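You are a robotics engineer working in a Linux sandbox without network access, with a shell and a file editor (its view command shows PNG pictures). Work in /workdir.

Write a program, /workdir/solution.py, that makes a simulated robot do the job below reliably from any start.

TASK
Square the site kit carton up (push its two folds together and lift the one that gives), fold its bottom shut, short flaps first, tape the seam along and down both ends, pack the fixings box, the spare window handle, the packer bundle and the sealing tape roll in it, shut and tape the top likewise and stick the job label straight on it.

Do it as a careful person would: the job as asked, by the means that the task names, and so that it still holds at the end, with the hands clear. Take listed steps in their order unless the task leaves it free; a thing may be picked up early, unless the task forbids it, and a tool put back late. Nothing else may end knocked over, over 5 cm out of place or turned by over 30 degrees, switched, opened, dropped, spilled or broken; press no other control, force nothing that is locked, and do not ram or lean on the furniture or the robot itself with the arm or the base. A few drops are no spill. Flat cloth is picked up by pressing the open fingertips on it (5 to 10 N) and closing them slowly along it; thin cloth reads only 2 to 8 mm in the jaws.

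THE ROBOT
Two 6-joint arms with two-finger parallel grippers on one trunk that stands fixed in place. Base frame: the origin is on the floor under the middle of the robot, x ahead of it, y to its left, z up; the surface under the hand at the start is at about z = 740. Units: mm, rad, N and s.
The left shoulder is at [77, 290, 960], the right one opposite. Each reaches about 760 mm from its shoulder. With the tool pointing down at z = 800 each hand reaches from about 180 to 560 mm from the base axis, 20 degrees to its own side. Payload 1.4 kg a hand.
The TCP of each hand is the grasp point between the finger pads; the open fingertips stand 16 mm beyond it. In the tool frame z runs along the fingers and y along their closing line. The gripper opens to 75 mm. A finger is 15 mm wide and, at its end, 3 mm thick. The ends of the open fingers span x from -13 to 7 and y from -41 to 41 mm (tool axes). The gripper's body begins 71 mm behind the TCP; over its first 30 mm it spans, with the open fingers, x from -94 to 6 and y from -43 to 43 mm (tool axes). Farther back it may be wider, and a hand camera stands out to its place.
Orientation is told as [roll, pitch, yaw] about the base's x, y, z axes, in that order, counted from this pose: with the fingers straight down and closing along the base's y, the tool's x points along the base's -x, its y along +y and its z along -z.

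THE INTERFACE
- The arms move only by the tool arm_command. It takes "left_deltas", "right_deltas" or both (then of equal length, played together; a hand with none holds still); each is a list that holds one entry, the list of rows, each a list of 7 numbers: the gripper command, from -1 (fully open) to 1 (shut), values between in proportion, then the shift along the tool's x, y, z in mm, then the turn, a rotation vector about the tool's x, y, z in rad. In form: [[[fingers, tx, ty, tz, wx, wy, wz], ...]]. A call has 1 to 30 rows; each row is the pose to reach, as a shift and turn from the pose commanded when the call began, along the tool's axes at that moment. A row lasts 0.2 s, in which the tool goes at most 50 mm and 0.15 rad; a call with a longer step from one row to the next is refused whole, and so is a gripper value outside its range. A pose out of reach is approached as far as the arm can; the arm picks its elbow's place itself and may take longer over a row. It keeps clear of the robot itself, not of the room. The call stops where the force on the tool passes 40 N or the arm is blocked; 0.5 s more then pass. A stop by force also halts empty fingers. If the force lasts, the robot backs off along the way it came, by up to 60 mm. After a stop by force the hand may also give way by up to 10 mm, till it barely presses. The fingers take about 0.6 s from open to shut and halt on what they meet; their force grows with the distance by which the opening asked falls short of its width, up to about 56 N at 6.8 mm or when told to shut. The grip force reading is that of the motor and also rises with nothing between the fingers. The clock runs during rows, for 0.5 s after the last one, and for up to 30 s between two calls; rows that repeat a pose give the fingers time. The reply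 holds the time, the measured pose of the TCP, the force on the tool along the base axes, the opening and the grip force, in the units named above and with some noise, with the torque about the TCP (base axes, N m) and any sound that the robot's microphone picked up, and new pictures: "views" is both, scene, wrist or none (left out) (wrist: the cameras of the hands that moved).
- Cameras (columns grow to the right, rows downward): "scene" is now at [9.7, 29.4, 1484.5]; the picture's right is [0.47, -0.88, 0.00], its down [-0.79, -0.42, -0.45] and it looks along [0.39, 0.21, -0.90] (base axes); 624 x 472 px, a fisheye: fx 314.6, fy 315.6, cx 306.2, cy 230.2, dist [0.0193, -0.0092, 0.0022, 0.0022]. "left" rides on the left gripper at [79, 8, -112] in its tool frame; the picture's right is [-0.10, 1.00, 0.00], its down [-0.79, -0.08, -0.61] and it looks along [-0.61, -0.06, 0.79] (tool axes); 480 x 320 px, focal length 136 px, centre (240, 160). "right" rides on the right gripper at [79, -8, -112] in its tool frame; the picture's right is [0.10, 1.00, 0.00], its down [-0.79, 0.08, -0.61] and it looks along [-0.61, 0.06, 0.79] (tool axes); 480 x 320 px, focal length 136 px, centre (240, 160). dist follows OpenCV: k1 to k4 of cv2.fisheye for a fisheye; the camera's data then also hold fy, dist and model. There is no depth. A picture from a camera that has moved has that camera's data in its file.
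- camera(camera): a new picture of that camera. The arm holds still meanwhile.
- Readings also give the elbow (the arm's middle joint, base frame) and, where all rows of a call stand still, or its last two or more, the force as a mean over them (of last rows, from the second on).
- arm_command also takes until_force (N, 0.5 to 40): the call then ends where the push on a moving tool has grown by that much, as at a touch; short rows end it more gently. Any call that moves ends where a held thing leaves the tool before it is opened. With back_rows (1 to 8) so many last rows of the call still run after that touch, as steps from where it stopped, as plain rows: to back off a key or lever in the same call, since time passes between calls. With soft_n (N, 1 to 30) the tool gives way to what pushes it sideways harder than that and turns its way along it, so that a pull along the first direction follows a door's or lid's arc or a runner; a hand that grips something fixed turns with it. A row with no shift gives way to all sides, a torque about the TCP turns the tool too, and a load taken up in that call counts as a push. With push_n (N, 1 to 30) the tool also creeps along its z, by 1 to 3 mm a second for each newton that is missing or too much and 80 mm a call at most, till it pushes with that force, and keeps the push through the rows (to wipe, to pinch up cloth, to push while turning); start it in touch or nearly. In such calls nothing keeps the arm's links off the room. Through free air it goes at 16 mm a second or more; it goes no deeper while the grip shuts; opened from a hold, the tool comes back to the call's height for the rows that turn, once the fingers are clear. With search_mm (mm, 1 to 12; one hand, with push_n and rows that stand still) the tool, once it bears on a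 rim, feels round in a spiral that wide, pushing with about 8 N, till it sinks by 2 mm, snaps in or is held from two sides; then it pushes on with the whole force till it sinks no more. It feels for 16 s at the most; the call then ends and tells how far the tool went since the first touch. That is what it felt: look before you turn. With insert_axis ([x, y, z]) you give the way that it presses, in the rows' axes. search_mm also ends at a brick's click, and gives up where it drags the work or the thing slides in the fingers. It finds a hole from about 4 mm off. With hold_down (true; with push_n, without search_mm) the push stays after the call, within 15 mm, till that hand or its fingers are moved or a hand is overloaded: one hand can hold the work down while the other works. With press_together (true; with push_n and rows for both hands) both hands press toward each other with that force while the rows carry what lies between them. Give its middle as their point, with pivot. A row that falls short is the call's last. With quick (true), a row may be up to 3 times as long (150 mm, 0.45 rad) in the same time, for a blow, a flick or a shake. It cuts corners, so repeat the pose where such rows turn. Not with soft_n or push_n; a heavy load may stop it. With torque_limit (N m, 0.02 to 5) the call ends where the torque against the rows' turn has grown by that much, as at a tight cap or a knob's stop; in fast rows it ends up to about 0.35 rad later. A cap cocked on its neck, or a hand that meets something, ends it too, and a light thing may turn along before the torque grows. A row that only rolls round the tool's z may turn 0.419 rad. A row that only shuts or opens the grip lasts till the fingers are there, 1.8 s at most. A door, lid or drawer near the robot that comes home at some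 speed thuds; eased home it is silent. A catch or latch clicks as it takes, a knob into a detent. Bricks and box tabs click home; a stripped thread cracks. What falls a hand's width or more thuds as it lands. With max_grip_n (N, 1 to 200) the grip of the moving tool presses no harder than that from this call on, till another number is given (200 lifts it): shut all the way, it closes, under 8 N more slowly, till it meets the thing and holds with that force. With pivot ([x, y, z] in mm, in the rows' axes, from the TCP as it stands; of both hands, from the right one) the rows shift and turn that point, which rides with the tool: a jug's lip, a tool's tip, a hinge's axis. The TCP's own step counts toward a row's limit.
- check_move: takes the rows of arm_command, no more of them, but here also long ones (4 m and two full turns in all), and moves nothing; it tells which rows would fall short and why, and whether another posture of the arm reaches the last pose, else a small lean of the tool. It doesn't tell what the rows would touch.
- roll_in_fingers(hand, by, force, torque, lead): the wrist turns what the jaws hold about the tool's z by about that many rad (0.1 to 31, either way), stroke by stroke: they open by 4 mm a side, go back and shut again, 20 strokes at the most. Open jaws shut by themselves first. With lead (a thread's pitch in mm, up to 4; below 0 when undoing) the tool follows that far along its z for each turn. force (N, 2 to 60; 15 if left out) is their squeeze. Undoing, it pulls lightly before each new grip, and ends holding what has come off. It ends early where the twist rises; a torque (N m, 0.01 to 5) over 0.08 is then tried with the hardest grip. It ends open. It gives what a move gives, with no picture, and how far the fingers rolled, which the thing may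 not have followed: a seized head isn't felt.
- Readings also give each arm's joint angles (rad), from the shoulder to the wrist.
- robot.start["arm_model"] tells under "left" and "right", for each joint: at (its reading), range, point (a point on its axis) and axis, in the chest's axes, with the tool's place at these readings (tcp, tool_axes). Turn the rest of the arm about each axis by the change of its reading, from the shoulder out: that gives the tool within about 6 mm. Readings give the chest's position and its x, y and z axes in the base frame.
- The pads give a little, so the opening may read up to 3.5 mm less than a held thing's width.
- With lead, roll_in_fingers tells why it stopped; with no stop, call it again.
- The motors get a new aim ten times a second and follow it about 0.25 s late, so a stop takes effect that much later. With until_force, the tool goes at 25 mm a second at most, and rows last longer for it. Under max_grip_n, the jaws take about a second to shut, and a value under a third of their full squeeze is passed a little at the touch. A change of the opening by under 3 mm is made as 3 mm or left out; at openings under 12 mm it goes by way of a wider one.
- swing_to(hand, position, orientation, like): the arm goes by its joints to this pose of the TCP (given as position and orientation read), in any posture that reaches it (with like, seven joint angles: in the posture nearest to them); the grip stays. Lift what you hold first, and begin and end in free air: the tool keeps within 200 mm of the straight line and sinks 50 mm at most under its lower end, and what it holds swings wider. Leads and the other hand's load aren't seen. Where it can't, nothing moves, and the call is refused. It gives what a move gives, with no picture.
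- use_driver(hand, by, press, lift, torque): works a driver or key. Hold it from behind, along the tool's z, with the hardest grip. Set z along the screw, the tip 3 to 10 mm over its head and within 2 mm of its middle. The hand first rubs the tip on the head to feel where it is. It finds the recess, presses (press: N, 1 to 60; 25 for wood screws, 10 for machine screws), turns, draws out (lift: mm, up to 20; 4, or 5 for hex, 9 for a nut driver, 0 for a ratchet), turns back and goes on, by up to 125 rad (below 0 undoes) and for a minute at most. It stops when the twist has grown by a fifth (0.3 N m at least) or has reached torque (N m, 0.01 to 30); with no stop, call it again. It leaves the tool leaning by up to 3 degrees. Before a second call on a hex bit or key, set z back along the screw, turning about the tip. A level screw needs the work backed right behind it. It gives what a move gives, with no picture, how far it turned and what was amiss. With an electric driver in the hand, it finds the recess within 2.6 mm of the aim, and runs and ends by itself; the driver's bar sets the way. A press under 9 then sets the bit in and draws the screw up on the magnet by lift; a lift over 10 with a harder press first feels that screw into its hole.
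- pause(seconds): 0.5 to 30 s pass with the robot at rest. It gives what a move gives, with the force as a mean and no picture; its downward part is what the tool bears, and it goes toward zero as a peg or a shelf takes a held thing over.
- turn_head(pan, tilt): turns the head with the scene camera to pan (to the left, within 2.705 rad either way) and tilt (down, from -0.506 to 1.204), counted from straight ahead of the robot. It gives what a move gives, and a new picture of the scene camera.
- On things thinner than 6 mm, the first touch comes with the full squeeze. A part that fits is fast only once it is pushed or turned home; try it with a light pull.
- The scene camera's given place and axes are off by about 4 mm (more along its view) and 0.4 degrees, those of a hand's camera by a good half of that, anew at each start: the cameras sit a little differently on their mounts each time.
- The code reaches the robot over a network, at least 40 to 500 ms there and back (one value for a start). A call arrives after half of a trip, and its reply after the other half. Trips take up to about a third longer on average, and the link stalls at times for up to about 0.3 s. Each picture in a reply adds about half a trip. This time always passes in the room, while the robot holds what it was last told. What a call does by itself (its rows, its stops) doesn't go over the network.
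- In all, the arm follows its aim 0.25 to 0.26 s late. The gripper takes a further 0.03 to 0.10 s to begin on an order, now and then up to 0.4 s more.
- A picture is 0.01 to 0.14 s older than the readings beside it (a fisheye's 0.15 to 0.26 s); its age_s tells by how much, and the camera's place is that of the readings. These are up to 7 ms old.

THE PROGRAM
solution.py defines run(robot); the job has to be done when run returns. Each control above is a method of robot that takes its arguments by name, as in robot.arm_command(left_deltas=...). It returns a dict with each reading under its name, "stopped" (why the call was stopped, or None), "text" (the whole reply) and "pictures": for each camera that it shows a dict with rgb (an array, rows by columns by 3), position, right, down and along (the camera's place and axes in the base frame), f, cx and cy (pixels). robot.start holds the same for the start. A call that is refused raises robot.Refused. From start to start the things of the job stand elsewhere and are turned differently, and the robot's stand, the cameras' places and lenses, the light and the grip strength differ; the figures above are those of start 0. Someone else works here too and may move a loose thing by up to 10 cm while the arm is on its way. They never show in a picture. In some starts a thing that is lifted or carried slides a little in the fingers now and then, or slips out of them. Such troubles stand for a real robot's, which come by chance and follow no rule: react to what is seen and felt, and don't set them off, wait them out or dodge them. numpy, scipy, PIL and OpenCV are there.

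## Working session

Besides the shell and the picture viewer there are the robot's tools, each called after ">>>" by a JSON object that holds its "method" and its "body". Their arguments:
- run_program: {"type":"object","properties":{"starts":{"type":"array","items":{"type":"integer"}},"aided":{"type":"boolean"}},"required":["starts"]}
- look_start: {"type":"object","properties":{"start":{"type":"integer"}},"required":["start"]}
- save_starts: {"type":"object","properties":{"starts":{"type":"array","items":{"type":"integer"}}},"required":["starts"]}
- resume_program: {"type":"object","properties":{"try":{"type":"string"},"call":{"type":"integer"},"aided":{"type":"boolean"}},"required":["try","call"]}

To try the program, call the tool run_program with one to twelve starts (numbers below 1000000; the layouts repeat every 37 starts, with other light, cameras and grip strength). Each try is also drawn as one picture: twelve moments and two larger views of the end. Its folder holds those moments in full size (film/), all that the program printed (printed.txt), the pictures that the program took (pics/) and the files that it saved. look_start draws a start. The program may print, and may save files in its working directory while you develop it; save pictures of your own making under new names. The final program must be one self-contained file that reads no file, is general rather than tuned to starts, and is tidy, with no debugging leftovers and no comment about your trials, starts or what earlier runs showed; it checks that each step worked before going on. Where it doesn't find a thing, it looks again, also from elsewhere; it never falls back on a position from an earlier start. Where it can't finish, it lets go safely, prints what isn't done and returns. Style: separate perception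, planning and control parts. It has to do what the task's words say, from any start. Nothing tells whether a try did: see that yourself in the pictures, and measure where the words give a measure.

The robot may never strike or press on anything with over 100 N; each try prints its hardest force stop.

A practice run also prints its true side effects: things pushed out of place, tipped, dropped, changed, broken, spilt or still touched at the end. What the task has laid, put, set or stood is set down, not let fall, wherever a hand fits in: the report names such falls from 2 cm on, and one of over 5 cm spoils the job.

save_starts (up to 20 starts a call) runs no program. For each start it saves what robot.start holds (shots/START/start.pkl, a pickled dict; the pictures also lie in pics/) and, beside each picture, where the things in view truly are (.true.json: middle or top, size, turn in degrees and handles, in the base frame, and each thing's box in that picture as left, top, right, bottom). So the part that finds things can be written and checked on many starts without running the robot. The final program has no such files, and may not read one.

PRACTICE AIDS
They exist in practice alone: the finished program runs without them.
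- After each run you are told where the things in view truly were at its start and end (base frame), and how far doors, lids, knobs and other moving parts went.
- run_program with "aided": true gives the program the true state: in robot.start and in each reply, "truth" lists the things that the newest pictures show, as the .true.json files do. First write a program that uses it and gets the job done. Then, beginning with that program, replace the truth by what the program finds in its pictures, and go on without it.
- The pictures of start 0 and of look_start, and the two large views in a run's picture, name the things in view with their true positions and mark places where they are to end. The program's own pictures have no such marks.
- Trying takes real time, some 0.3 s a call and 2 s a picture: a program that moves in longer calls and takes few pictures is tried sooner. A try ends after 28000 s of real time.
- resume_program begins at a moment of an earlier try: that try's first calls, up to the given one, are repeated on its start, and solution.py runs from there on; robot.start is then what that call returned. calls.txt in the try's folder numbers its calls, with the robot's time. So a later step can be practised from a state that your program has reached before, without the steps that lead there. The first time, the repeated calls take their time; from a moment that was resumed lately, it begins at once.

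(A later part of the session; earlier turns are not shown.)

>>> {"method": "run_program", "body": {"starts": [299,300,302,304,305,306,308,310,311,318,325,327]}}

```text
start 299: the program ran to its end; ended at 2255 s after 862 calls; force stops 0; side effects: none; picture: runs/081_start299/film.png
truly, at the start (base frame, mm): fixings box middle [391.0, 160.0, 756.0], turned 27.0 degrees; site kit carton inside top [413.0, -33.0, 818.0], turned -91.0 degrees; spare window handle middle [500.0, 365.0, 749.0], turned 68.0 degrees; packer bundle middle [597.0, 163.0, 752.0], turned 154.0 degrees; sealing tape roll middle [398.0, 319.0, 750.0], turned -102.0 degrees; job label middle [707.0, 186.0, 815.0], turned -100.0 degrees; site kit carton front bottom flap middle [369.0, -33.0, 742.0], turned to 0.0 degrees (shut 90.0, open 0.0); site kit carton back bottom flap middle [367.0, -183.0, 751.0], turned to 0.0 degrees (shut 90.0, open 0.0); site kit carton left bottom flap middle [373.0, 2.0, 748.0], turned to 0.0 degrees (shut 90.0, open 0.0); site kit carton back wall middle [453.0, -184.0, 751.0], turned to 178.0 degrees (shut 90.0, open 0.0); site kit carton left wall middle [456.0, 1.0, 748.0], turned to 2.0 degrees (shut 90.0, open 0.0); site kit carton left top flap middle [538.0, 0.0, 748.0], turned to 0.0 degrees (shut 90.0, open 0.0); site kit carton back top flap middle [540.0, -185.0, 751.0], turned to 0.0 degrees (shut 90.0, open 0.0)
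truly, at the end (base frame, mm): site kit carton middle [384.0, -76.0, 790.0], turned 160.0 degrees; job label middle [424.0, 27.0, 840.0], turned -106.0 degrees
truly, parts that move: site kit carton front bottom flap turns from 90 (shut) to 0 (open) degrees: 0 at the start, -1.1 to 90.3 on the way, 90 at the end; site kit carton back bottom flap turns from 90 (shut) to 0 (open) degrees: 0 at the start, -1.9 to 89.8 on the way, 89.7 at the end; site kit carton left bottom flap turns from 90 (shut) to 0 (open) degrees: 0 at the start, 0 to 142.2 on the way, 89.7 at the end; site kit carton back wall turns from 90 (shut) to 0 (open) degrees: 178 at the start, 45 to 178 on the way, 89.6 at the end; site kit carton left wall turns from 90 (shut) to 0 (open) degrees: 2 at the start, 2 to 135 on the way, 90.4 at the end; site kit carton left top flap turns from 90 (shut) to 0 (open) degrees: 0 at the start, -0.4 to 134.4 on the way, 87.2 at the end; site kit carton back top flap turns from 90 (shut) to 0 (open) degrees: 0 at the start, -0.5 to 89.7 on the way, 89.7 at the end; site kit carton front top flap turns from 90 (shut) to 0 (open) degrees: 0 at the start, -0.9 to 90.4 on the way, 90 at the end
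#862 ended after 18 press it on

start 300: the program ran to its end; ended at 2129 s after 912 calls; force stops 0; side effects: none; picture: runs/081_start300/film.png
truly, at the start (base frame, mm): site kit carton middle [527.0, -119.0, 742.0], turned -83.0 degrees; fixings box middle [346.0, 26.0, 756.0], turned 19.0 degrees; site kit carton inside top [485.0, -124.0, 818.0], turned -83.0 degrees; spare window handle middle [453.0, 103.0, 749.0], turned -98.0 degrees; packer bundle middle [586.0, 239.0, 752.0], turned -13.0 degrees; sealing tape roll middle [355.0, 289.0, 750.0], turned 1.0 degrees; job label middle [600.0, 111.0, 815.0], turned -115.0 degrees; site kit carton front bottom flap middle [441.0, -130.0, 742.0], turned to 0.0 degrees (shut 90.0, open 0.0); site kit carton left bottom flap middle [441.0, -94.0, 748.0], turned to 0.0 degrees (shut 90.0, open 0.0); site kit carton back bottom flap middle [459.0, -278.0, 751.0], turned to 0.0 degrees (shut 90.0, open 0.0); site kit carton left wall middle [523.0, -84.0, 748.0], turned to 2.0 degrees (shut 90.0, open 0.0); site kit carton back wall middle [545.0, -268.0, 751.0], turned to 178.0 degrees (shut 90.0, open 0.0); site kit carton left top flap middle [605.0, -75.0, 748.0], turned to 0.0 degrees (shut 90.0, open 0.0); site kit carton back top flap middle [631.0, -258.0, 751.0], turned to 0.0 degrees (shut 90.0, open 0.0); label feeder middle [624.0, 100.0, 777.0], turned -115.0 degrees; red tape gun middle [433.0, -556.0, 769.0], turned 12.0 degrees
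truly, at the end (base frame, mm): site kit carton middle [419.0, -113.0, 790.0], turned 158.0 degrees; job label middle [468.0, -12.0, 840.0], turned -114.0 degrees; red tape gun middle [431.0, -555.0, 769.0], turned 12.0 degrees
truly, parts that move: site kit carton front bottom flap turns from 90 (shut) to 0 (open) degrees: 0 at the start, -1.8 to 90.3 on the way, 90 at the end; site kit carton left bottom flap turns from 90 (shut) to 0 (open) degrees: 0 at the start, 0 to 145.2 on the way, 89.7 at the end; site kit carton back bottom flap turns from 90 (shut) to 0 (open) degrees: 0 at the start, -4.5 to 90.1 on the way, 90 at the end; site kit carton left wall turns from 90 (shut) to 0 (open) degrees: 2 at the start, 2 to 135 on the way, 89.5 at the end; site kit carton back wall turns from 90 (shut) to 0 (open) degrees: 178 at the start, 45 to 178 on the way, 90.5 at the end; site kit carton left top flap turns from 90 (shut) to 0 (open) degrees: 0 at the start, -1.7 to 144.2 on the way, 89.8 at the end; site kit carton back top flap turns from 90 (shut) to 0 (open) degrees: 0 at the start, -0.6 to 90.1 on the way, 90.1 at the end; site kit carton front top flap turns from 90 (shut) to 0 (open) degrees: 0 at the start, -2.5 to 90.3 on the way, 90 at the end
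#912 ended after 18 press it on

start 302: the program ran to its end; ended at 2153 s after 992 calls; force stops 0; side effects: none; picture: runs/081_start302/film.png
truly, at the start (base frame, mm): fixings box middle [438.0, 247.0, 756.0], turned -5.0 degrees; site kit carton inside top [514.0, -187.0, 818.0], turned -104.0 degrees; spare window handle middle [557.0, 12.0, 749.0], turned 23.0 degrees; packer bundle middle [428.0, 18.0, 752.0], turned -71.0 degrees; sealing tape roll middle [490.0, 125.0, 750.0], turned 110.0 degrees; job label middle [594.0, 171.0, 815.0], turned -68.0 degrees; site kit carton front bottom flap middle [471.0, -176.0, 742.0], turned to 0.0 degrees (shut 90.0, open 0.0); site kit carton back bottom flap middle [435.0, -321.0, 751.0], turned to 0.0 degrees (shut 90.0, open 0.0); site kit carton left bottom flap middle [483.0, -143.0, 748.0], turned to 0.0 degrees (shut 90.0, open 0.0); site kit carton right bottom flap middle [430.0, -357.0, 744.0], turned to -0.0 degrees (shut 90.0, open 0.0); site kit carton back wall middle [518.0, -342.0, 751.0], turned to 178.0 degrees (shut 90.0, open 0.0); site kit carton left wall middle [563.0, -163.0, 748.0], turned to 2.0 degrees (shut 90.0, open 0.0); site kit carton left top flap middle [643.0, -182.0, 748.0], turned to 0.0 degrees (shut 90.0, open 0.0); site kit carton back top flap middle [602.0, -363.0, 751.0], turned to 0.0 degrees (shut 90.0, open 0.0)
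truly, at the end (base frame, mm): site kit carton middle [456.0, 34.0, 790.0], turned -18.0 degrees; job label middle [447.0, -6.0, 840.0], turned -109.0 degrees
truly, parts that move: site kit carton front bottom flap turns from 90 (shut) to 0 (open) degrees: 0 at the start, -4.2 to 90 on the way, 90 at the end; site kit carton back bottom flap turns from 90 (shut) to 0 (open) degrees: 0 at the start, -3.9 to 90.3 on the way, 90.1 at the end; site kit carton left bottom flap turns from 90 (shut) to 0 (open) degrees: 0 at the start, 0 to 150.7 on the way, 91.4 at the end; site kit carton right bottom flap turns from 90 (shut) to 0 (open) degrees: -0 at the start, -0 to 144.1 on the way, 89.7 at the end; site kit carton back wall turns from 90 (shut) to 0 (open) degrees: 178 at the start, 48.9 to 178 on the way, 90.5 at the end; site kit carton left wall turns from 90 (shut) to 0 (open) degrees: 2 at the start, 2 to 131.1 on the way, 89.5 at the end; site kit carton left top flap turns from 90 (shut) to 0 (open) degrees: 0 at the start, 0 to 135.4 on the way, 89.8 at the end; site kit carton back top flap turns from 90 (shut) to 0 (open) degrees: 0 at the start, -1.2 to 90.3 on the way, 90.1 at the end
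#152 TROUBLE the flap is not in the jaws
#331 TROUBLE stopped in row 5 (right hand): the held thing left the tool; the commanded pose is now the measured one
#902 TROUBLE stopped in row 14 (right hand): the held thing left the tool; the commanded pose is now the measured one
#992 ended after 18 press it on

start 304: the program ran to its end; ended at 2871 s after 1258 calls; force stops 0; side effects: site carton back top is still touched; site carton front top is still touched; site gun is still touched; picture: runs/081_start304/film.png
truly, at the start (base frame, mm): site kit carton middle [398.0, -279.0, 742.0], turned -66.0 degrees; fixings box middle [409.0, -76.0, 756.0], turned -4.0 degrees; site kit carton inside top [359.0, -296.0, 818.0], turned -66.0 degrees; spare window handle middle [449.0, 60.0, 749.0], turned 95.0 degrees; packer bundle middle [594.0, 82.0, 752.0], turned -109.0 degrees; sealing tape roll middle [363.0, 79.0, 750.0], turned -78.0 degrees; job label middle [550.0, -70.0, 815.0], turned -102.0 degrees; site kit carton left bottom flap middle [308.0, -280.0, 748.0], turned to 0.0 degrees (shut 90.0, open 0.0); site kit carton front bottom flap middle [319.0, -314.0, 742.0], turned to 0.0 degrees (shut 90.0, open 0.0); site kit carton left wall middle [383.0, -247.0, 748.0], turned to 2.0 degrees (shut 90.0, open 0.0); site kit carton back bottom flap middle [379.0, -451.0, 751.0], turned to 0.0 degrees (shut 90.0, open 0.0); site kit carton left top flap middle [459.0, -214.0, 748.0], turned to 0.0 degrees (shut 90.0, open 0.0); site kit carton back wall middle [458.0, -416.0, 751.0], turned to 178.0 degrees (shut 90.0, open 0.0); site kit carton front top flap middle [477.0, -244.0, 742.0], turned to 0.0 degrees (shut 90.0, open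 0.0); site kit carton back top flap middle [537.0, -381.0, 751.0], turned to 0.0 degrees (shut 90.0, open 0.0); label feeder middle [575.0, -76.0, 777.0], turned -102.0 degrees
truly, at the end (base frame, mm): site kit carton middle [398.0, 23.0, 790.0], turned 161.0 degrees; sealing tape roll middle [490.0, 48.0, 757.0], turned -165.0 degrees; job label middle [730.0, 143.0, 740.0], turned -101.0 degrees; site kit carton right top flap middle [353.0, 120.0, 833.0], turned to 91.3 degrees (shut 90.0, open 0.0); site kit carton back top flap middle [434.0, 132.0, 838.0], turned to 89.9 degrees (shut 90.0, open 0.0); site kit carton front top flap middle [410.0, 59.0, 838.0], turned to 90.4 degrees (shut 90.0, open 0.0); red tape gun middle [563.0, 29.0, 990.0], turned 14.0 degrees; site kit carton right wall middle [316.0, 132.0, 790.0], turned to 89.2 degrees (shut 90.0, open 0.0); site kit carton back wall middle [446.0, 168.0, 790.0], turned to 90.8 degrees (shut 90.0, open 0.0); site kit carton left top flap middle [563.0, 47.0, 825.0], turned to -103.3 degrees (shut 90.0, open 0.0); label feeder middle [575.0, -76.0, 777.0], turned -103.0 degrees
truly, parts that move: site kit carton left bottom flap turns from 90 (shut) to 0 (open) degrees: 0 at the start, 0 to 148.5 on the way, 89.7 at the end; site kit carton front bottom flap turns from 90 (shut) to 0 (open) degrees: 0 at the start, 0 to 90.3 on the way, 90.1 at the end; site kit carton left wall turns from 90 (shut) to 0 (open) degrees: 2 at the start, 2 to 135 on the way, 89.5 at the end; site kit carton back bottom flap turns from 90 (shut) to 0 (open) degrees: 0 at the start, -2.6 to 90.3 on the way, 90 at the end; site kit carton left top flap turns from 90 (shut) to 0 (open) degrees: 0 at the start, -103.3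 to 0.6 on the way, -103.3 at the end; site kit carton back wall turns from 90 (shut) to 0 (open) degrees: 178 at the start, 45 to 178 on the way, 90.8 at the end; site kit carton front top flap turns from 90 (shut) to 0 (open) degrees: 0 at the start, -2.3 to 90.5 on the way, 90.4 at the end; site kit carton back top flap turns from 90 (shut) to 0 (open) degrees: 0 at the start, -0.2 to 90 on the way, 89.9 at the end
#461 TROUBLE the right hand falls short (the arm would meet the robot's body)
#621 TROUBLE stopped in row 6 (left hand): the arm was blocked (hand on something outside); the commanded pose is now the measured one
#921 TROUBLE the right hand feels nothing where it should
#1045 TROUBLE the right hand falls short (the arm would meet the robot's body)
#1169 TROUBLE the right hand falls short (the arm would meet the robot's body)
#1258 TROUBLE the right hand feels nothing where it should
#1258 FAILED in 14 tape the top Trouble('the right hand feels nothing where it should')
  File "solution.py", line 2884, in attempt

start 305: the program ran to its end; ended at 1748 s after 745 calls; force stops 0; side effects: site carton left top is still touched; site carton right top is still touched; picture: runs/081_start305/film.png
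truly, at the start (base frame, mm): fixings box middle [407.0, 90.0, 756.0], turned -100.0 degrees; site kit carton inside top [507.0, -156.0, 818.0], turned -129.0 degrees; spare window handle middle [600.0, -23.0, 749.0], turned 0.0 degrees; packer bundle middle [315.0, 175.0, 752.0], turned 73.0 degrees; sealing tape roll middle [403.0, 255.0, 750.0], turned -78.0 degrees; job label middle [556.0, 96.0, 815.0], turned -97.0 degrees; site kit carton back bottom flap middle [379.0, -245.0, 751.0], turned to 0.0 degrees (shut 90.0, open 0.0); site kit carton right bottom flap middle [360.0, -275.0, 744.0], turned to -0.0 degrees (shut 90.0, open 0.0); site kit carton back wall middle [446.0, -299.0, 751.0], turned to 178.0 degrees (shut 90.0, open 0.0); site kit carton front bottom flap middle [473.0, -128.0, 742.0], turned to 0.0 degrees (shut 90.0, open 0.0); site kit carton left bottom flap middle [498.0, -103.0, 748.0], turned to 0.0 degrees (shut 90.0, open 0.0); site kit carton left wall middle [562.0, -155.0, 748.0], turned to 2.0 degrees (shut 90.0, open 0.0); site kit carton back top flap middle [513.0, -353.0, 751.0], turned to 0.0 degrees (shut 90.0, open 0.0); site kit carton left top flap middle [626.0, -207.0, 748.0], turned to 0.0 degrees (shut 90.0, open 0.0)
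truly, at the end (base frame, mm): site kit carton middle [414.0, -129.0, 790.0], turned 157.0 degrees; fixings box middle [429.0, -80.0, 763.0], turned -22.0 degrees; sealing tape roll middle [439.0, -78.0, 789.0], turned -100.0 degrees; job label middle [556.0, 97.0, 815.0], turned -97.0 degrees; site kit carton right top flap middle [338.0, -12.0, 872.0], turned to -1.2 degrees (shut 90.0, open 0.0); site kit carton left top flap middle [514.0, -90.0, 855.0], turned to 57.5 degrees (shut 90.0, open 0.0); site kit carton right wall middle [339.0, -12.0, 790.0], turned to 87.5 degrees (shut 90.0, open 0.0); site kit carton left wall middle [545.0, -101.0, 790.0], turned to 87.5 degrees (shut 90.0, open 0.0); site kit carton back top flap middle [470.0, 15.0, 876.0], turned to -0.1 degrees (shut 90.0, open 0.0); site kit carton front top flap middle [414.0, -128.0, 876.0], turned to 0.6 degrees (shut 90.0, open 0.0); site kit carton back wall middle [470.0, 15.0, 790.0], turned to 92.5 degrees (shut 90.0, open 0.0); site kit carton left bottom flap middle [509.0, -88.0, 745.0], turned to 89.7 degrees (shut 90.0, open 0.0); site kit carton front bottom flap middle [429.0, -94.0, 742.0], turned to 90.0 degrees (shut 90.0, open 0.0); label feeder middle [581.0, 93.0, 777.0], turned -97.0 degrees; leaflet middle [829.0, -191.0, 873.0], turned -91.0 degrees
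truly, parts that move: site kit carton back bottom flap turns from 90 (shut) to 0 (open) degrees: 0 at the start, -4.2 to 90.2 on the way, 90 at the end; site kit carton right bottom flap turns from 90 (shut) to 0 (open) degrees: -0 at the start, -0 to 149.6 on the way, 89.7 at the end; site kit carton back wall turns from 90 (shut) to 0 (open) degrees: 178 at the start, 45 to 178 on the way, 92.5 at the end; site kit carton front bottom flap turns from 90 (shut) to 0 (open) degrees: 0 at the start, -1.2 to 90.3 on the way, 90 at the end; site kit carton left bottom flap turns from 90 (shut) to 0 (open) degrees: 0 at the start, 0 to 146.1 on the way, 89.7 at the end; site kit carton left wall turns from 90 (shut) to 0 (open) degrees: 2 at the start, 2 to 135 on the way, 87.5 at the end; site kit carton back top flap turns from 90 (shut) to 0 (open) degrees: 0 at the start, -0.2 to 1.8 on the way, -0.1 at the end; site kit carton left top flap turns from 90 (shut) to 0 (open) degrees: 0 at the start, 0 to 94.5 on the way, 57.5 at the end
#624 TROUBLE the short flaps do not go down
#667 TROUBLE the short flaps do not go down
#702 TROUBLE the short flaps do not go down
#745 TROUBLE the short flaps do not go down
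#745 FAILED in 12 fold the top short flaps Trouble('the short flaps do not go down')
  File "solution.py", line 2884, in attempt

start 306: the program ran to its end; ended at 1638 s after 726 calls; force stops 2, the hardest at 40 N; side effects: site carton left top is still touched; picture: runs/081_start306/film.png
truly, at the start (base frame, mm): site kit carton middle [488.0, -149.0, 742.0], turned -85.0 degrees; fixings box middle [413.0, 76.0, 756.0], turned 142.0 degrees; site kit carton inside top [446.0, -152.0, 818.0], turned -85.0 degrees; spare window handle middle [538.0, 229.0, 749.0], turned -115.0 degrees; packer bundle middle [565.0, 47.0, 752.0], turned -173.0 degrees; sealing tape roll middle [409.0, 235.0, 750.0], turned 126.0 degrees; job label middle [698.0, 167.0, 815.0], turned -103.0 degrees; site kit carton front bottom flap middle [402.0, -156.0, 742.0], turned to 0.0 degrees (shut 90.0, open 0.0); site kit carton left bottom flap middle [403.0, -121.0, 748.0], turned to 0.0 degrees (shut 90.0, open 0.0); site kit carton back bottom flap middle [416.0, -306.0, 751.0], turned to 0.0 degrees (shut 90.0, open 0.0); site kit carton left wall middle [485.0, -114.0, 748.0], turned to 2.0 degrees (shut 90.0, open 0.0); site kit carton back wall middle [502.0, -298.0, 751.0], turned to 178.0 degrees (shut 90.0, open 0.0); site kit carton left top flap middle [567.0, -106.0, 748.0], turned to 0.0 degrees (shut 90.0, open 0.0); site kit carton front top flap middle [574.0, -141.0, 742.0], turned to 0.0 degrees (shut 90.0, open 0.0); site kit carton back top flap middle [588.0, -290.0, 751.0], turned to 0.0 degrees (shut 90.0, open 0.0); red tape gun middle [502.0, -504.0, 769.0], turned -4.0 degrees
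truly, at the end (base frame, mm): site kit carton middle [348.0, -2.0, 790.0], turned 159.0 degrees; fixings box middle [360.0, 49.0, 763.0], turned 159.0 degrees; spare window handle middle [368.0, 106.0, 756.0], turned -21.0 degrees; packer bundle middle [430.0, 101.0, 759.0], turned 158.0 degrees; sealing tape roll middle [374.0, 51.0, 789.0], turned 105.0 degrees; job label middle [698.0, 167.0, 815.0], turned -103.0 degrees; site kit carton left top flap middle [479.0, 30.0, 872.0], turned to -3.3 degrees (shut 90.0, open 0.0); site kit carton right top flap middle [268.0, 112.0, 872.0], turned to -1.6 degrees (shut 90.0, open 0.0); site kit carton left wall middle [477.0, 30.0, 790.0], turned to 87.5 degrees (shut 90.0, open 0.0); site kit carton right wall middle [269.0, 112.0, 790.0], turned to 87.5 degrees (shut 90.0, open 0.0); site kit carton back top flap middle [398.0, 143.0, 876.0], turned to 0.6 degrees (shut 90.0, open 0.0); site kit carton front top flap middle [348.0, -1.0, 876.0], turned to 1.2 degrees (shut 90.0, open 0.0); site kit carton left bottom flap middle [441.0, 43.0, 745.0], turned to 89.7 degrees (shut 90.0, open 0.0); site kit carton right bottom flap middle [305.0, 99.0, 745.0], turned to 89.7 degrees (shut 90.0, open 0.0); site kit carton back wall middle [398.0, 144.0, 790.0], turned to 92.5 degrees (shut 90.0, open 0.0); site kit carton back bottom flap middle [384.0, 108.0, 742.0], turned to 90.0 degrees (shut 90.0, open 0.0)
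truly, parts that move: site kit carton front bottom flap turns from 90 (shut) to 0 (open) degrees: 0 at the start, -1.9 to 90.3 on the way, 90.1 at the end; site kit carton left bottom flap turns from 90 (shut) to 0 (open) degrees: 0 at the start, 0 to 147.7 on the way, 89.7 at the end; site kit carton back bottom flap turns from 90 (shut) to 0 (open) degrees: 0 at the start, -2.9 to 90.1 on the way, 90 at the end; site kit carton left wall turns from 90 (shut) to 0 (open) degrees: 2 at the start, 2 to 133.7 on the way, 87.5 at the end; site kit carton back wall turns from 90 (shut) to 0 (open) degrees: 178 at the start, 46.3 to 178 on the way, 92.5 at the end; site kit carton left top flap turns from 90 (shut) to 0 (open) degrees: 0 at the start, -21.2 to 44.3 on the way, -3.3 at the end; site kit carton front top flap turns from 90 (shut) to 0 (open) degrees: 0 at the start, -0.1 to 2.2 on the way, 1.2 at the end; site kit carton back top flap turns from 90 (shut) to 0 (open) degrees: 0 at the start, -0.3 to 2.1 on the way, 0.6 at the end
#611 TROUBLE the short flaps do not go down
#630 TROUBLE stopped in row 2 (left hand): the force on the tool passed its limit at 40 N (the readings are from after the stop); the commanded pose is now the measured one
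#652 TROUBLE stopped in row 2 (left hand): the force on the tool passed its limit at 40 N (the readings are from after the stop); the commanded pose is now the measured one
#726 TROUBLE the short flaps do not go down
#726 FAILED in 12 fold the top short flaps Trouble('the short flaps do not go down')
  File "solution.py", line 2884, in attempt

start 308: the program ran to its end; ended at 843 s after 298 calls; force stops 0; side effects: none; picture: runs/081_start308/film.png
truly, at the start (base frame, mm): site kit carton middle [463.0, -283.0, 742.0], turned -80.0 degrees; fixings box middle [353.0, -49.0, 756.0], turned 21.0 degrees; site kit carton inside top [422.0, -291.0, 818.0], turned -80.0 degrees; spare window handle middle [605.0, 141.0, 749.0], turned 126.0 degrees; packer bundle middle [340.0, 84.0, 752.0], turned 73.0 degrees; sealing tape roll middle [458.0, 164.0, 750.0], turned 55.0 degrees; job label middle [617.0, -18.0, 815.0], turned -89.0 degrees; site kit carton left bottom flap middle [376.0, -264.0, 748.0], turned to 0.0 degrees (shut 90.0, open 0.0); site kit carton front bottom flap middle [378.0, -299.0, 742.0], turned to 0.0 degrees (shut 90.0, open 0.0); site kit carton left wall middle [457.0, -249.0, 748.0], turned to 2.0 degrees (shut 90.0, open 0.0); site kit carton left top flap middle [538.0, -234.0, 748.0], turned to 0.0 degrees (shut 90.0, open 0.0); site kit carton front top flap middle [548.0, -268.0, 742.0], turned to 0.0 degrees (shut 90.0, open 0.0); site kit carton back bottom flap middle [405.0, -446.0, 751.0], turned to 0.0 degrees (shut 90.0, open 0.0); site kit carton back wall middle [490.0, -431.0, 751.0], turned to 178.0 degrees (shut 90.0, open 0.0); site kit carton back top flap middle [575.0, -415.0, 751.0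], turned to 0.0 degrees (shut 90.0, open 0.0); label feeder middle [643.0, -17.0, 777.0], turned -89.0 degrees
truly, at the end (base frame, mm): fixings box middle [326.0, 334.0, 756.0], turned 3.0 degrees; spare window handle middle [437.0, 276.0, 749.0], turned -2.0 degrees; packer bundle middle [449.0, 340.0, 752.0], turned -175.0 degrees; sealing tape roll middle [298.0, 249.0, 750.0], turned 49.0 degrees; job label middle [617.0, -18.0, 815.0], turned -89.0 degrees; site kit carton back wall middle [309.0, -61.0, 876.0], turned to 119.8 degrees (shut 90.0, open 0.0); site kit carton back bottom flap middle [223.0, -70.0, 876.0], turned to -0.4 degrees (shut 90.0, open 0.0); site kit carton right wall middle [317.0, -135.0, 808.0], turned to 60.2 degrees (shut 90.0, open 0.0); site kit carton left wall middle [294.0, 87.0, 810.0], turned to 60.3 degrees (shut 90.0, open 0.0); site kit carton back top flap middle [395.0, -52.0, 875.0], turned to 1.5 degrees (shut 90.0, open 0.0); site kit carton right bottom flap middle [235.0, -143.0, 808.0], turned to 0.4 degrees (shut 90.0, open 0.0); site kit carton left bottom flap middle [212.0, 79.0, 810.0], turned to -0.1 degrees (shut 90.0, open 0.0); site kit carton right top flap middle [399.0, -127.0, 808.0], turned to -0.0 degrees (shut 90.0, open 0.0); site kit carton front bottom flap middle [216.0, 4.0, 742.0], turned to 0.7 degrees (shut 90.0, open 0.0); label feeder middle [643.0, -17.0, 777.0], turned -89.0 degrees
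truly, parts that move: site kit carton left bottom flap turns from 90 (shut) to 0 (open) degrees: 0 at the start, -0.1 to 0 on the way, -0.1 at the end; site kit carton front bottom flap turns from 90 (shut) to 0 (open) degrees: 0 at the start, 0 to 1.3 on the way, 0.7 at the end; site kit carton left wall turns from 90 (shut) to 0 (open) degrees: 2 at the start, 2 to 135 on the way, 60.3 at the end; site kit carton left top flap turns from 90 (shut) to 0 (open) degrees: 0 at the start, 0 to 0.5 on the way, 0.5 at the end; site kit carton front top flap turns from 90 (shut) to 0 (open) degrees: 0 at the start, 0 to 2.7 on the way, 0.8 at the end; site kit carton back bottom flap turns from 90 (shut) to 0 (open) degrees: 0 at the start, -1.2 to 0 on the way, -0.4 at the end; site kit carton back wall turns from 90 (shut) to 0 (open) degrees: 178 at the start, 45 to 178 on the way, 119.8 at the end; site kit carton back top flap turns from 90 (shut) to 0 (open) degrees: 0 at the start, 0 to 2.4 on the way, 1.5 at the end
#195 TROUBLE the flap is not in the jaws
#276 TROUBLE the carton has been moved
#287 TROUBLE the carton has been moved
#298 TROUBLE the carton has been moved
#298 FAILED in 3 turn its bottom up Trouble('the carton has been moved')
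  File "solution.py", line 2884, in attempt

start 310: the program ran to its end; ended at 937 s after 377 calls; force stops 1, the hardest at 40 N; side effects: none; picture: runs/081_start310/film.png
truly, at the start (base frame, mm): site kit carton middle [392.0, -208.0, 742.0], turned -88.0 degrees; fixings box middle [288.0, 57.0, 756.0], turned 165.0 degrees; site kit carton inside top [350.0, -210.0, 818.0], turned -88.0 degrees; spare window handle middle [444.0, 104.0, 749.0], turned 49.0 degrees; packer bundle middle [366.0, 273.0, 752.0], turned 38.0 degrees; sealing tape roll middle [319.0, 155.0, 750.0], turned 68.0 degrees; job label middle [563.0, 73.0, 815.0], turned -97.0 degrees; site kit carton left bottom flap middle [309.0, -176.0, 748.0], turned to 0.0 degrees (shut 90.0, open 0.0); site kit carton front bottom flap middle [306.0, -211.0, 742.0], turned to 0.0 degrees (shut 90.0, open 0.0); site kit carton left wall middle [391.0, -173.0, 748.0], turned to 2.0 degrees (shut 90.0, open 0.0); site kit carton back bottom flap middle [312.0, -361.0, 751.0], turned to 0.0 degrees (shut 90.0, open 0.0); site kit carton left top flap middle [473.0, -170.0, 748.0], turned to 0.0 degrees (shut 90.0, open 0.0); site kit carton front top flap middle [479.0, -205.0, 742.0], turned to 0.0 degrees (shut 90.0, open 0.0); site kit carton back wall middle [398.0, -358.0, 751.0], turned to 178.0 degrees (shut 90.0, open 0.0); label feeder middle [589.0, 70.0, 777.0], turned -97.0 degrees; site kit carton back top flap middle [484.0, -355.0, 751.0], turned to 0.0 degrees (shut 90.0, open 0.0)
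truly, at the end (base frame, mm): site kit carton middle [376.0, -84.0, 864.0], turned -48.0 degrees; fixings box middle [303.0, 379.0, 756.0], turned -172.0 degrees; site kit carton inside top [433.0, -33.0, 906.0], turned -48.0 degrees; spare window handle middle [523.0, 396.0, 749.0], turned 5.0 degrees; packer bundle middle [366.0, 273.0, 752.0], turned 38.0 degrees; sealing tape roll middle [410.0, 383.0, 750.0], turned 75.0 degrees; job label middle [563.0, 73.0, 815.0], turned -97.0 degrees; red tape gun middle [478.0, -475.0, 769.0], turned 86.0 degrees; leaflet middle [754.0, -275.0, 873.0], turned -84.0 degrees
truly, parts that move: site kit carton left bottom flap turns from 90 (shut) to 0 (open) degrees: 0 at the start, 0 to 145.6 on the way, 88.3 at the end; site kit carton front bottom flap turns from 90 (shut) to 0 (open) degrees: 0 at the start, 0 to 90.3 on the way, 52.7 at the end; site kit carton left wall turns from 90 (shut) to 0 (open) degrees: 2 at the start, 2 to 135 on the way, 87.4 at the end; site kit carton back bottom flap turns from 90 (shut) to 0 (open) degrees: 0 at the start, -1.9 to 90.3 on the way, 51.6 at the end; site kit carton left top flap turns from 90 (shut) to 0 (open) degrees: 0 at the start, 0 to 0.7 on the way, 0.7 at the end; site kit carton front top flap turns from 90 (shut) to 0 (open) degrees: 0 at the start, 0 to 3.9 on the way, 1.5 at the end; site kit carton back wall turns from 90 (shut) to 0 (open) degrees: 178 at the start, 45 to 178 on the way, 91.6 at the end; site kit carton back top flap turns from 90 (shut) to 0 (open) degrees: 0 at the start, 0 to 2.7 on the way, 0.8 at the end
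#41 TROUBLE stopped in row 7 (left hand): the force on the tool passed its limit at 40 N (the readings are from after the stop); the commanded pose is now the measured one
#282 TROUBLE stopped in row 6 (right hand): the held thing left the tool; the commanded pose is now the measured one
#311 TROUBLE stopped in row 5 (right hand): the held thing left the tool; the commanded pose is now the measured one
#354 TROUBLE stopped in row 25 (right hand): the held thing left the tool; the commanded pose is now the measured one
#377 TROUBLE stopped in row 27 (right hand): the held thing left the tool; the commanded pose is now the measured one
#377 FAILED in 6 tape the bottom Trouble('stopped in row 27 (right hand): the held thing left the tool; the commanded pose is now the measured one')
  File "solution.py", line 2884, in attempt

start 311: the program ran to its end; ended at 521 s after 236 calls; force stops 0; side effects: none; picture: runs/081_start311/film.png
truly, at the start (base frame, mm): fixings box middle [602.0, -21.0, 756.0], turned -34.0 degrees; site kit carton inside top [482.0, -200.0, 818.0], turned -98.0 degrees; spare window handle middle [582.0, 172.0, 749.0], turned 98.0 degrees; packer bundle middle [460.0, 80.0, 752.0], turned -176.0 degrees; sealing tape roll middle [412.0, 233.0, 750.0], turned -54.0 degrees; job label middle [720.0, 67.0, 815.0], turned -84.0 degrees; site kit carton left bottom flap middle [446.0, -160.0, 748.0], turned to 0.0 degrees (shut 90.0, open 0.0); site kit carton front bottom flap middle [438.0, -194.0, 742.0], turned to 0.0 degrees (shut 90.0, open 0.0); site kit carton back bottom flap middle [417.0, -343.0, 751.0], turned to 0.0 degrees (shut 90.0, open 0.0); site kit carton left wall middle [528.0, -171.0, 748.0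], turned to 2.0 degrees (shut 90.0, open 0.0); site kit carton back wall middle [502.0, -355.0, 751.0], turned to 178.0 degrees (shut 90.0, open 0.0); site kit carton left top flap middle [610.0, -183.0, 748.0], turned to 0.0 degrees (shut 90.0, open 0.0); site kit carton back top flap middle [588.0, -367.0, 751.0], turned to 0.0 degrees (shut 90.0, open 0.0)
truly, at the end (base frame, mm): site kit carton middle [470.0, 2.0, 742.0], turned -160.0 degrees; fixings box middle [421.0, 380.0, 756.0], turned 6.0 degrees; site kit carton inside top [456.0, 42.0, 818.0], turned -160.0 degrees; spare window handle middle [482.0, 315.0, 749.0], turned 1.0 degrees; packer bundle middle [504.0, 247.0, 752.0], turned 177.0 degrees; sealing tape roll middle [520.0, 379.0, 750.0], turned -50.0 degrees; job label middle [720.0, 67.0, 815.0], turned -84.0 degrees; site kit carton back wall middle [460.0, -2.0, 895.0], turned to 94.2 degrees (shut 90.0, open 0.0); site kit carton right wall middle [360.0, -37.0, 818.0], turned to 85.8 degrees (shut 90.0, open 0.0); site kit carton back bottom flap middle [431.0, 80.0, 895.0], turned to -0.6 degrees (shut 90.0, open 0.0); site kit carton right bottom flap middle [332.0, 40.0, 818.0], turned to -0.0 degrees (shut 90.0, open 0.0); site kit carton back top flap middle [489.0, -83.0, 895.0], turned to 0.2 degrees (shut 90.0, open 0.0); site kit carton right top flap middle [387.0, -115.0, 818.0], turned to -0.0 degrees (shut 90.0, open 0.0); site kit carton front bottom flap middle [441.0, 83.0, 742.0], turned to 0.8 degrees (shut 90.0, open 0.0); site kit carton front top flap middle [499.0, -79.0, 742.0], turned to 0.9 degrees (shut 90.0, open 0.0); site kit carton left wall middle [570.0, 38.0, 819.0], turned to 85.8 degrees (shut 90.0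, open 0.0)
truly, parts that move: site kit carton left bottom flap turns from 90 (shut) to 0 (open) degrees: 0 at the start, -0.7 to 0 on the way, -0.7 at the end; site kit carton front bottom flap turns from 90 (shut) to 0 (open) degrees: 0 at the start, 0 to 0.9 on the way, 0.8 at the end; site kit carton back bottom flap turns from 90 (shut) to 0 (open) degrees: 0 at the start, -1.3 to 0 on the way, -0.6 at the end; site kit carton left wall turns from 90 (shut) to 0 (open) degrees: 2 at the start, 2 to 134.9 on the way, 85.8 at the end; site kit carton back wall turns from 90 (shut) to 0 (open) degrees: 178 at the start, 45.1 to 178 on the way, 94.2 at the end; site kit carton left top flap turns from 90 (shut) to 0 (open) degrees: 0 at the start, 0 to 1 on the way, 1 at the end; site kit carton back top flap turns from 90 (shut) to 0 (open) degrees: 0 at the start, 0 to 0.2 on the way, 0.2 at the end; site kit carton front top flap turns from 90 (shut) to 0 (open) degrees: 0 at the start, 0 to 2.5 on the way, 0.9 at the end
#172 TROUBLE the flap is not in the jaws
#191 TROUBLE the flap is not in the jaws
#206 TROUBLE the flap is not in the jaws
#221 TROUBLE the flap is not in the jaws
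#236 TROUBLE the flap is not in the jaws
#236 FAILED in 4 fold the bottom short flaps Trouble('the flap is not in the jaws')
  File "solution.py", line 2884, in attempt

start 318: the program ran to its end; ended at 2414 s after 1076 calls; force stops 0; side effects: none; picture: runs/081_start318/film.png
truly, at the start (base frame, mm): site kit carton middle [444.0, -271.0, 742.0], turned -71.0 degrees; fixings box middle [371.0, -84.0, 756.0], turned 175.0 degrees; site kit carton inside top [404.0, -285.0, 818.0], turned -71.0 degrees; spare window handle middle [510.0, 2.0, 749.0], turned 169.0 degrees; packer bundle middle [537.0, 137.0, 752.0], turned 41.0 degrees; sealing tape roll middle [367.0, 29.0, 750.0], turned -143.0 degrees; job label middle [673.0, -56.0, 815.0], turned -81.0 degrees; site kit carton left bottom flap middle [354.0, -265.0, 748.0], turned to 0.0 degrees (shut 90.0, open 0.0); site kit carton front bottom flap middle [362.0, -300.0, 742.0], turned to 0.0 degrees (shut 90.0, open 0.0); site kit carton left wall middle [432.0, -238.0, 748.0], turned to 2.0 degrees (shut 90.0, open 0.0); site kit carton back bottom flap middle [411.0, -441.0, 751.0], turned to 0.0 degrees (shut 90.0, open 0.0); site kit carton left top flap middle [510.0, -211.0, 748.0], turned to 0.0 degrees (shut 90.0, open 0.0); site kit carton front top flap middle [525.0, -243.0, 742.0], turned to 0.0 degrees (shut 90.0, open 0.0); site kit carton back wall middle [493.0, -413.0, 751.0], turned to 178.0 degrees (shut 90.0, open 0.0); site kit carton back top flap middle [575.0, -385.0, 751.0], turned to 0.0 degrees (shut 90.0, open 0.0)
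truly, at the end (base frame, mm): site kit carton middle [440.0, -121.0, 790.0], turned 172.0 degrees; fixings box middle [446.0, -71.0, 763.0], turned 174.0 degrees; sealing tape roll middle [453.0, -59.0, 789.0], turned -151.0 degrees; job label middle [457.0, -7.0, 840.0], turned -97.0 degrees
truly, parts that move: site kit carton left bottom flap turns from 90 (shut) to 0 (open) degrees: 0 at the start, 0 to 140.9 on the way, 89.7 at the end; site kit carton front bottom flap turns from 90 (shut) to 0 (open) degrees: 0 at the start, -4.8 to 90.4 on the way, 90 at the end; site kit carton left wall turns from 90 (shut) to 0 (open) degrees: 2 at the start, 2 to 135 on the way, 89.4 at the end; site kit carton back bottom flap turns from 90 (shut) to 0 (open) degrees: 0 at the start, -4.6 to 89.9 on the way, 89.9 at the end; site kit carton left top flap turns from 90 (shut) to 0 (open) degrees: 0 at the start, -0.8 to 140.5 on the way, 89.8 at the end; site kit carton front top flap turns from 90 (shut) to 0 (open) degrees: 0 at the start, -0.5 to 90.4 on the way, 90.1 at the end; site kit carton back wall turns from 90 (shut) to 0 (open) degrees: 178 at the start, 45 to 178 on the way, 90.6 at the end; site kit carton back top flap turns from 90 (shut) to 0 (open) degrees: 0 at the start, -1 to 90.3 on the way, 89.5 at the end
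#35 TROUBLE the fixings box has been moved
#209 TROUBLE the flap is not in the jaws
#246 TROUBLE the flap is not in the jaws
#581 TROUBLE stopped in row 5 (left hand): the held thing left the tool; the commanded pose is now the measured one
#1076 ended after 18 press it on

start 325: the program ran to its end; ended at 2457 s after 1015 calls; force stops 0; side effects: none; picture: runs/081_start325/film.png
truly, at the start (base frame, mm): site kit carton middle [410.0, -272.0, 742.0], turned -107.0 degrees; fixings box middle [479.0, -46.0, 756.0], turned -129.0 degrees; site kit carton inside top [370.0, -260.0, 818.0], turned -107.0 degrees; spare window handle middle [545.0, 111.0, 749.0], turned 95.0 degrees; packer bundle middle [376.0, 198.0, 752.0], turned -55.0 degrees; sealing tape roll middle [390.0, 93.0, 750.0], turned 63.0 degrees; job label middle [601.0, -63.0, 815.0], turned -71.0 degrees; site kit carton left bottom flap middle [342.0, -214.0, 748.0], turned to 0.0 degrees (shut 90.0, open 0.0); site kit carton front bottom flap middle [328.0, -246.0, 742.0], turned to 0.0 degrees (shut 90.0, open 0.0); site kit carton left wall middle [420.0, -239.0, 748.0], turned to 2.0 degrees (shut 90.0, open 0.0); site kit carton back bottom flap middle [283.0, -389.0, 751.0], turned to 0.0 degrees (shut 90.0, open 0.0); site kit carton left top flap middle [499.0, -263.0, 748.0], turned to 0.0 degrees (shut 90.0, open 0.0); site kit carton back wall middle [365.0, -415.0, 751.0], turned to 178.0 degrees (shut 90.0, open 0.0); site kit carton back top flap middle [448.0, -441.0, 751.0], turned to 0.0 degrees (shut 90.0, open 0.0); label feeder middle [625.0, -54.0, 777.0], turned -71.0 degrees
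truly, at the end (base frame, mm): site kit carton middle [404.0, 83.0, 790.0], turned 163.0 degrees; job label middle [432.0, 196.0, 840.0], turned -114.0 degrees; red tape gun middle [439.0, -662.0, 769.0], turned 15.0 degrees
truly, parts that move: site kit carton left bottom flap turns from 90 (shut) to 0 (open) degrees: 0 at the start, 0 to 148.8 on the way, 89.7 at the end; site kit carton front bottom flap turns from 90 (shut) to 0 (open) degrees: 0 at the start, -1.5 to 90.3 on the way, 90 at the end; site kit carton left wall turns from 90 (shut) to 0 (open) degrees: 2 at the start, 2 to 135 on the way, 87.5 at the end; site kit carton back bottom flap turns from 90 (shut) to 0 (open) degrees: 0 at the start, -1.8 to 90.3 on the way, 89.8 at the end; site kit carton left top flap turns from 90 (shut) to 0 (open) degrees: 0 at the start, -4 to 144.2 on the way, 89.9 at the end; site kit carton back wall turns from 90 (shut) to 0 (open) degrees: 178 at the start, 45 to 178 on the way, 90.6 at the end; site kit carton back top flap turns from 90 (shut) to 0 (open) degrees: 0 at the start, -0.3 to 89.7 on the way, 89.7 at the end; site kit carton front top flap turns from 90 (shut) to 0 (open) degrees: 0 at the start, -1.1 to 90.3 on the way, 90 at the end
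#920 TROUBLE stopped in row 25 (right hand): the held thing left the tool; the commanded pose is now the measured one
The label has stuck 7 degrees askew.
#1015 ended after 18 press it on

start 327: the program ran to its end; ended at 1648 s after 738 calls; force stops 2, the hardest at 40 N; side effects: site tape on the floor; site tape was dropped, not set down; picture: runs/081_start327/film.png
truly, at the start (base frame, mm): fixings box middle [289.0, 47.0, 756.0], turned -141.0 degrees; site kit carton inside top [387.0, -312.0, 818.0], turned 7.0 degrees; spare window handle middle [406.0, 17.0, 749.0], turned -105.0 degrees; packer bundle middle [365.0, 251.0, 752.0], turned -37.0 degrees; sealing tape roll middle [484.0, 147.0, 750.0], turned -176.0 degrees; job label middle [545.0, 13.0, 815.0], turned -91.0 degrees; site kit carton left wall middle [348.0, -274.0, 748.0], turned to 2.0 degrees (shut 90.0, open 0.0); site kit carton left top flap middle [338.0, -192.0, 748.0], turned to 0.0 degrees (shut 90.0, open 0.0); site kit carton front top flap middle [373.0, -184.0, 742.0], turned to 0.0 degrees (shut 90.0, open 0.0); site kit carton left bottom flap middle [357.0, -356.0, 748.0], turned to 0.0 degrees (shut 90.0, open 0.0); site kit carton front bottom flap middle [392.0, -356.0, 742.0], turned to 0.0 degrees (shut 90.0, open 0.0); site kit carton back wall middle [531.0, -253.0, 751.0], turned to 178.0 degrees (shut 90.0, open 0.0); site kit carton back top flap middle [522.0, -167.0, 751.0], turned to 0.0 degrees (shut 90.0, open 0.0); site kit carton back bottom flap middle [541.0, -339.0, 751.0], turned to 0.0 degrees (shut 90.0, open 0.0); site kit carton right top flap middle [557.0, -167.0, 744.0], turned to -0.0 degrees (shut 90.0,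 open 0.0); red tape gun middle [474.0, -513.0, 769.0], turned 22.0 degrees
truly, at the end (base frame, mm): site kit carton middle [334.0, 2.0, 790.0], turned 159.0 degrees; fixings box middle [346.0, 47.0, 763.0], turned 159.0 degrees; site kit carton inside top [361.0, 73.0, 748.0], turned 159.0 degrees; spare window handle middle [349.0, 107.0, 756.0], turned -19.0 degrees; packer bundle middle [413.0, 99.0, 759.0], turned -20.0 degrees; job label middle [549.0, 19.0, 815.0], turned -97.0 degrees; red tape gun middle [452.0, -573.0, 769.0], turned 41.0 degrees
truly, parts that move: site kit carton left wall turns from 90 (shut) to 0 (open) degrees: 2 at the start, 2 to 135 on the way, 88.8 at the end; site kit carton left top flap turns from 90 (shut) to 0 (open) degrees: 0 at the start, 0 to 0.5 on the way, 0.3 at the end; site kit carton front top flap turns from 90 (shut) to 0 (open) degrees: 0 at the start, 0 to 4.4 on the way, 2.7 at the end; site kit carton left bottom flap turns from 90 (shut) to 0 (open) degrees: 0 at the start, -0.1 to 141.8 on the way, 89.8 at the end; site kit carton front bottom flap turns from 90 (shut) to 0 (open) degrees: 0 at the start, 0 to 90.3 on the way, 90.1 at the end; site kit carton back wall turns from 90 (shut) to 0 (open) degrees: 178 at the start, 45 to 178 on the way, 91.2 at the end; site kit carton back top flap turns from 90 (shut) to 0 (open) degrees: 0 at the start, -0.3 to 3.4 on the way, -0.1 at the end; site kit carton back bottom flap turns from 90 (shut) to 0 (open) degrees: 0 at the start, -2.1 to 90.3 on the way, 90.1 at the end
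#173 TROUBLE stopped in row 9 (left hand): the force on the tool passed its limit at 40 N (the readings are from after the stop); the commanded pose is now the measured one
#184 TROUBLE stopped in row 10 (left hand): the force on the tool passed its limit at 40 N (the readings are from after the stop); the commanded pose is now the measured one
#349 TROUBLE stopped in row 5 (right hand): the held thing left the tool; the commanded pose is now the measured one
#714 TROUBLE the sealing tape roll is not seen
#722 TROUBLE the sealing tape roll is not seen
#730 TROUBLE the sealing tape roll is not seen
#738 TROUBLE the sealing tape roll is not seen
#738 FAILED in 11 pack the sealing tape roll Trouble('the sealing tape roll is not seen')
  File "solution.py", line 2884, in attempt
```

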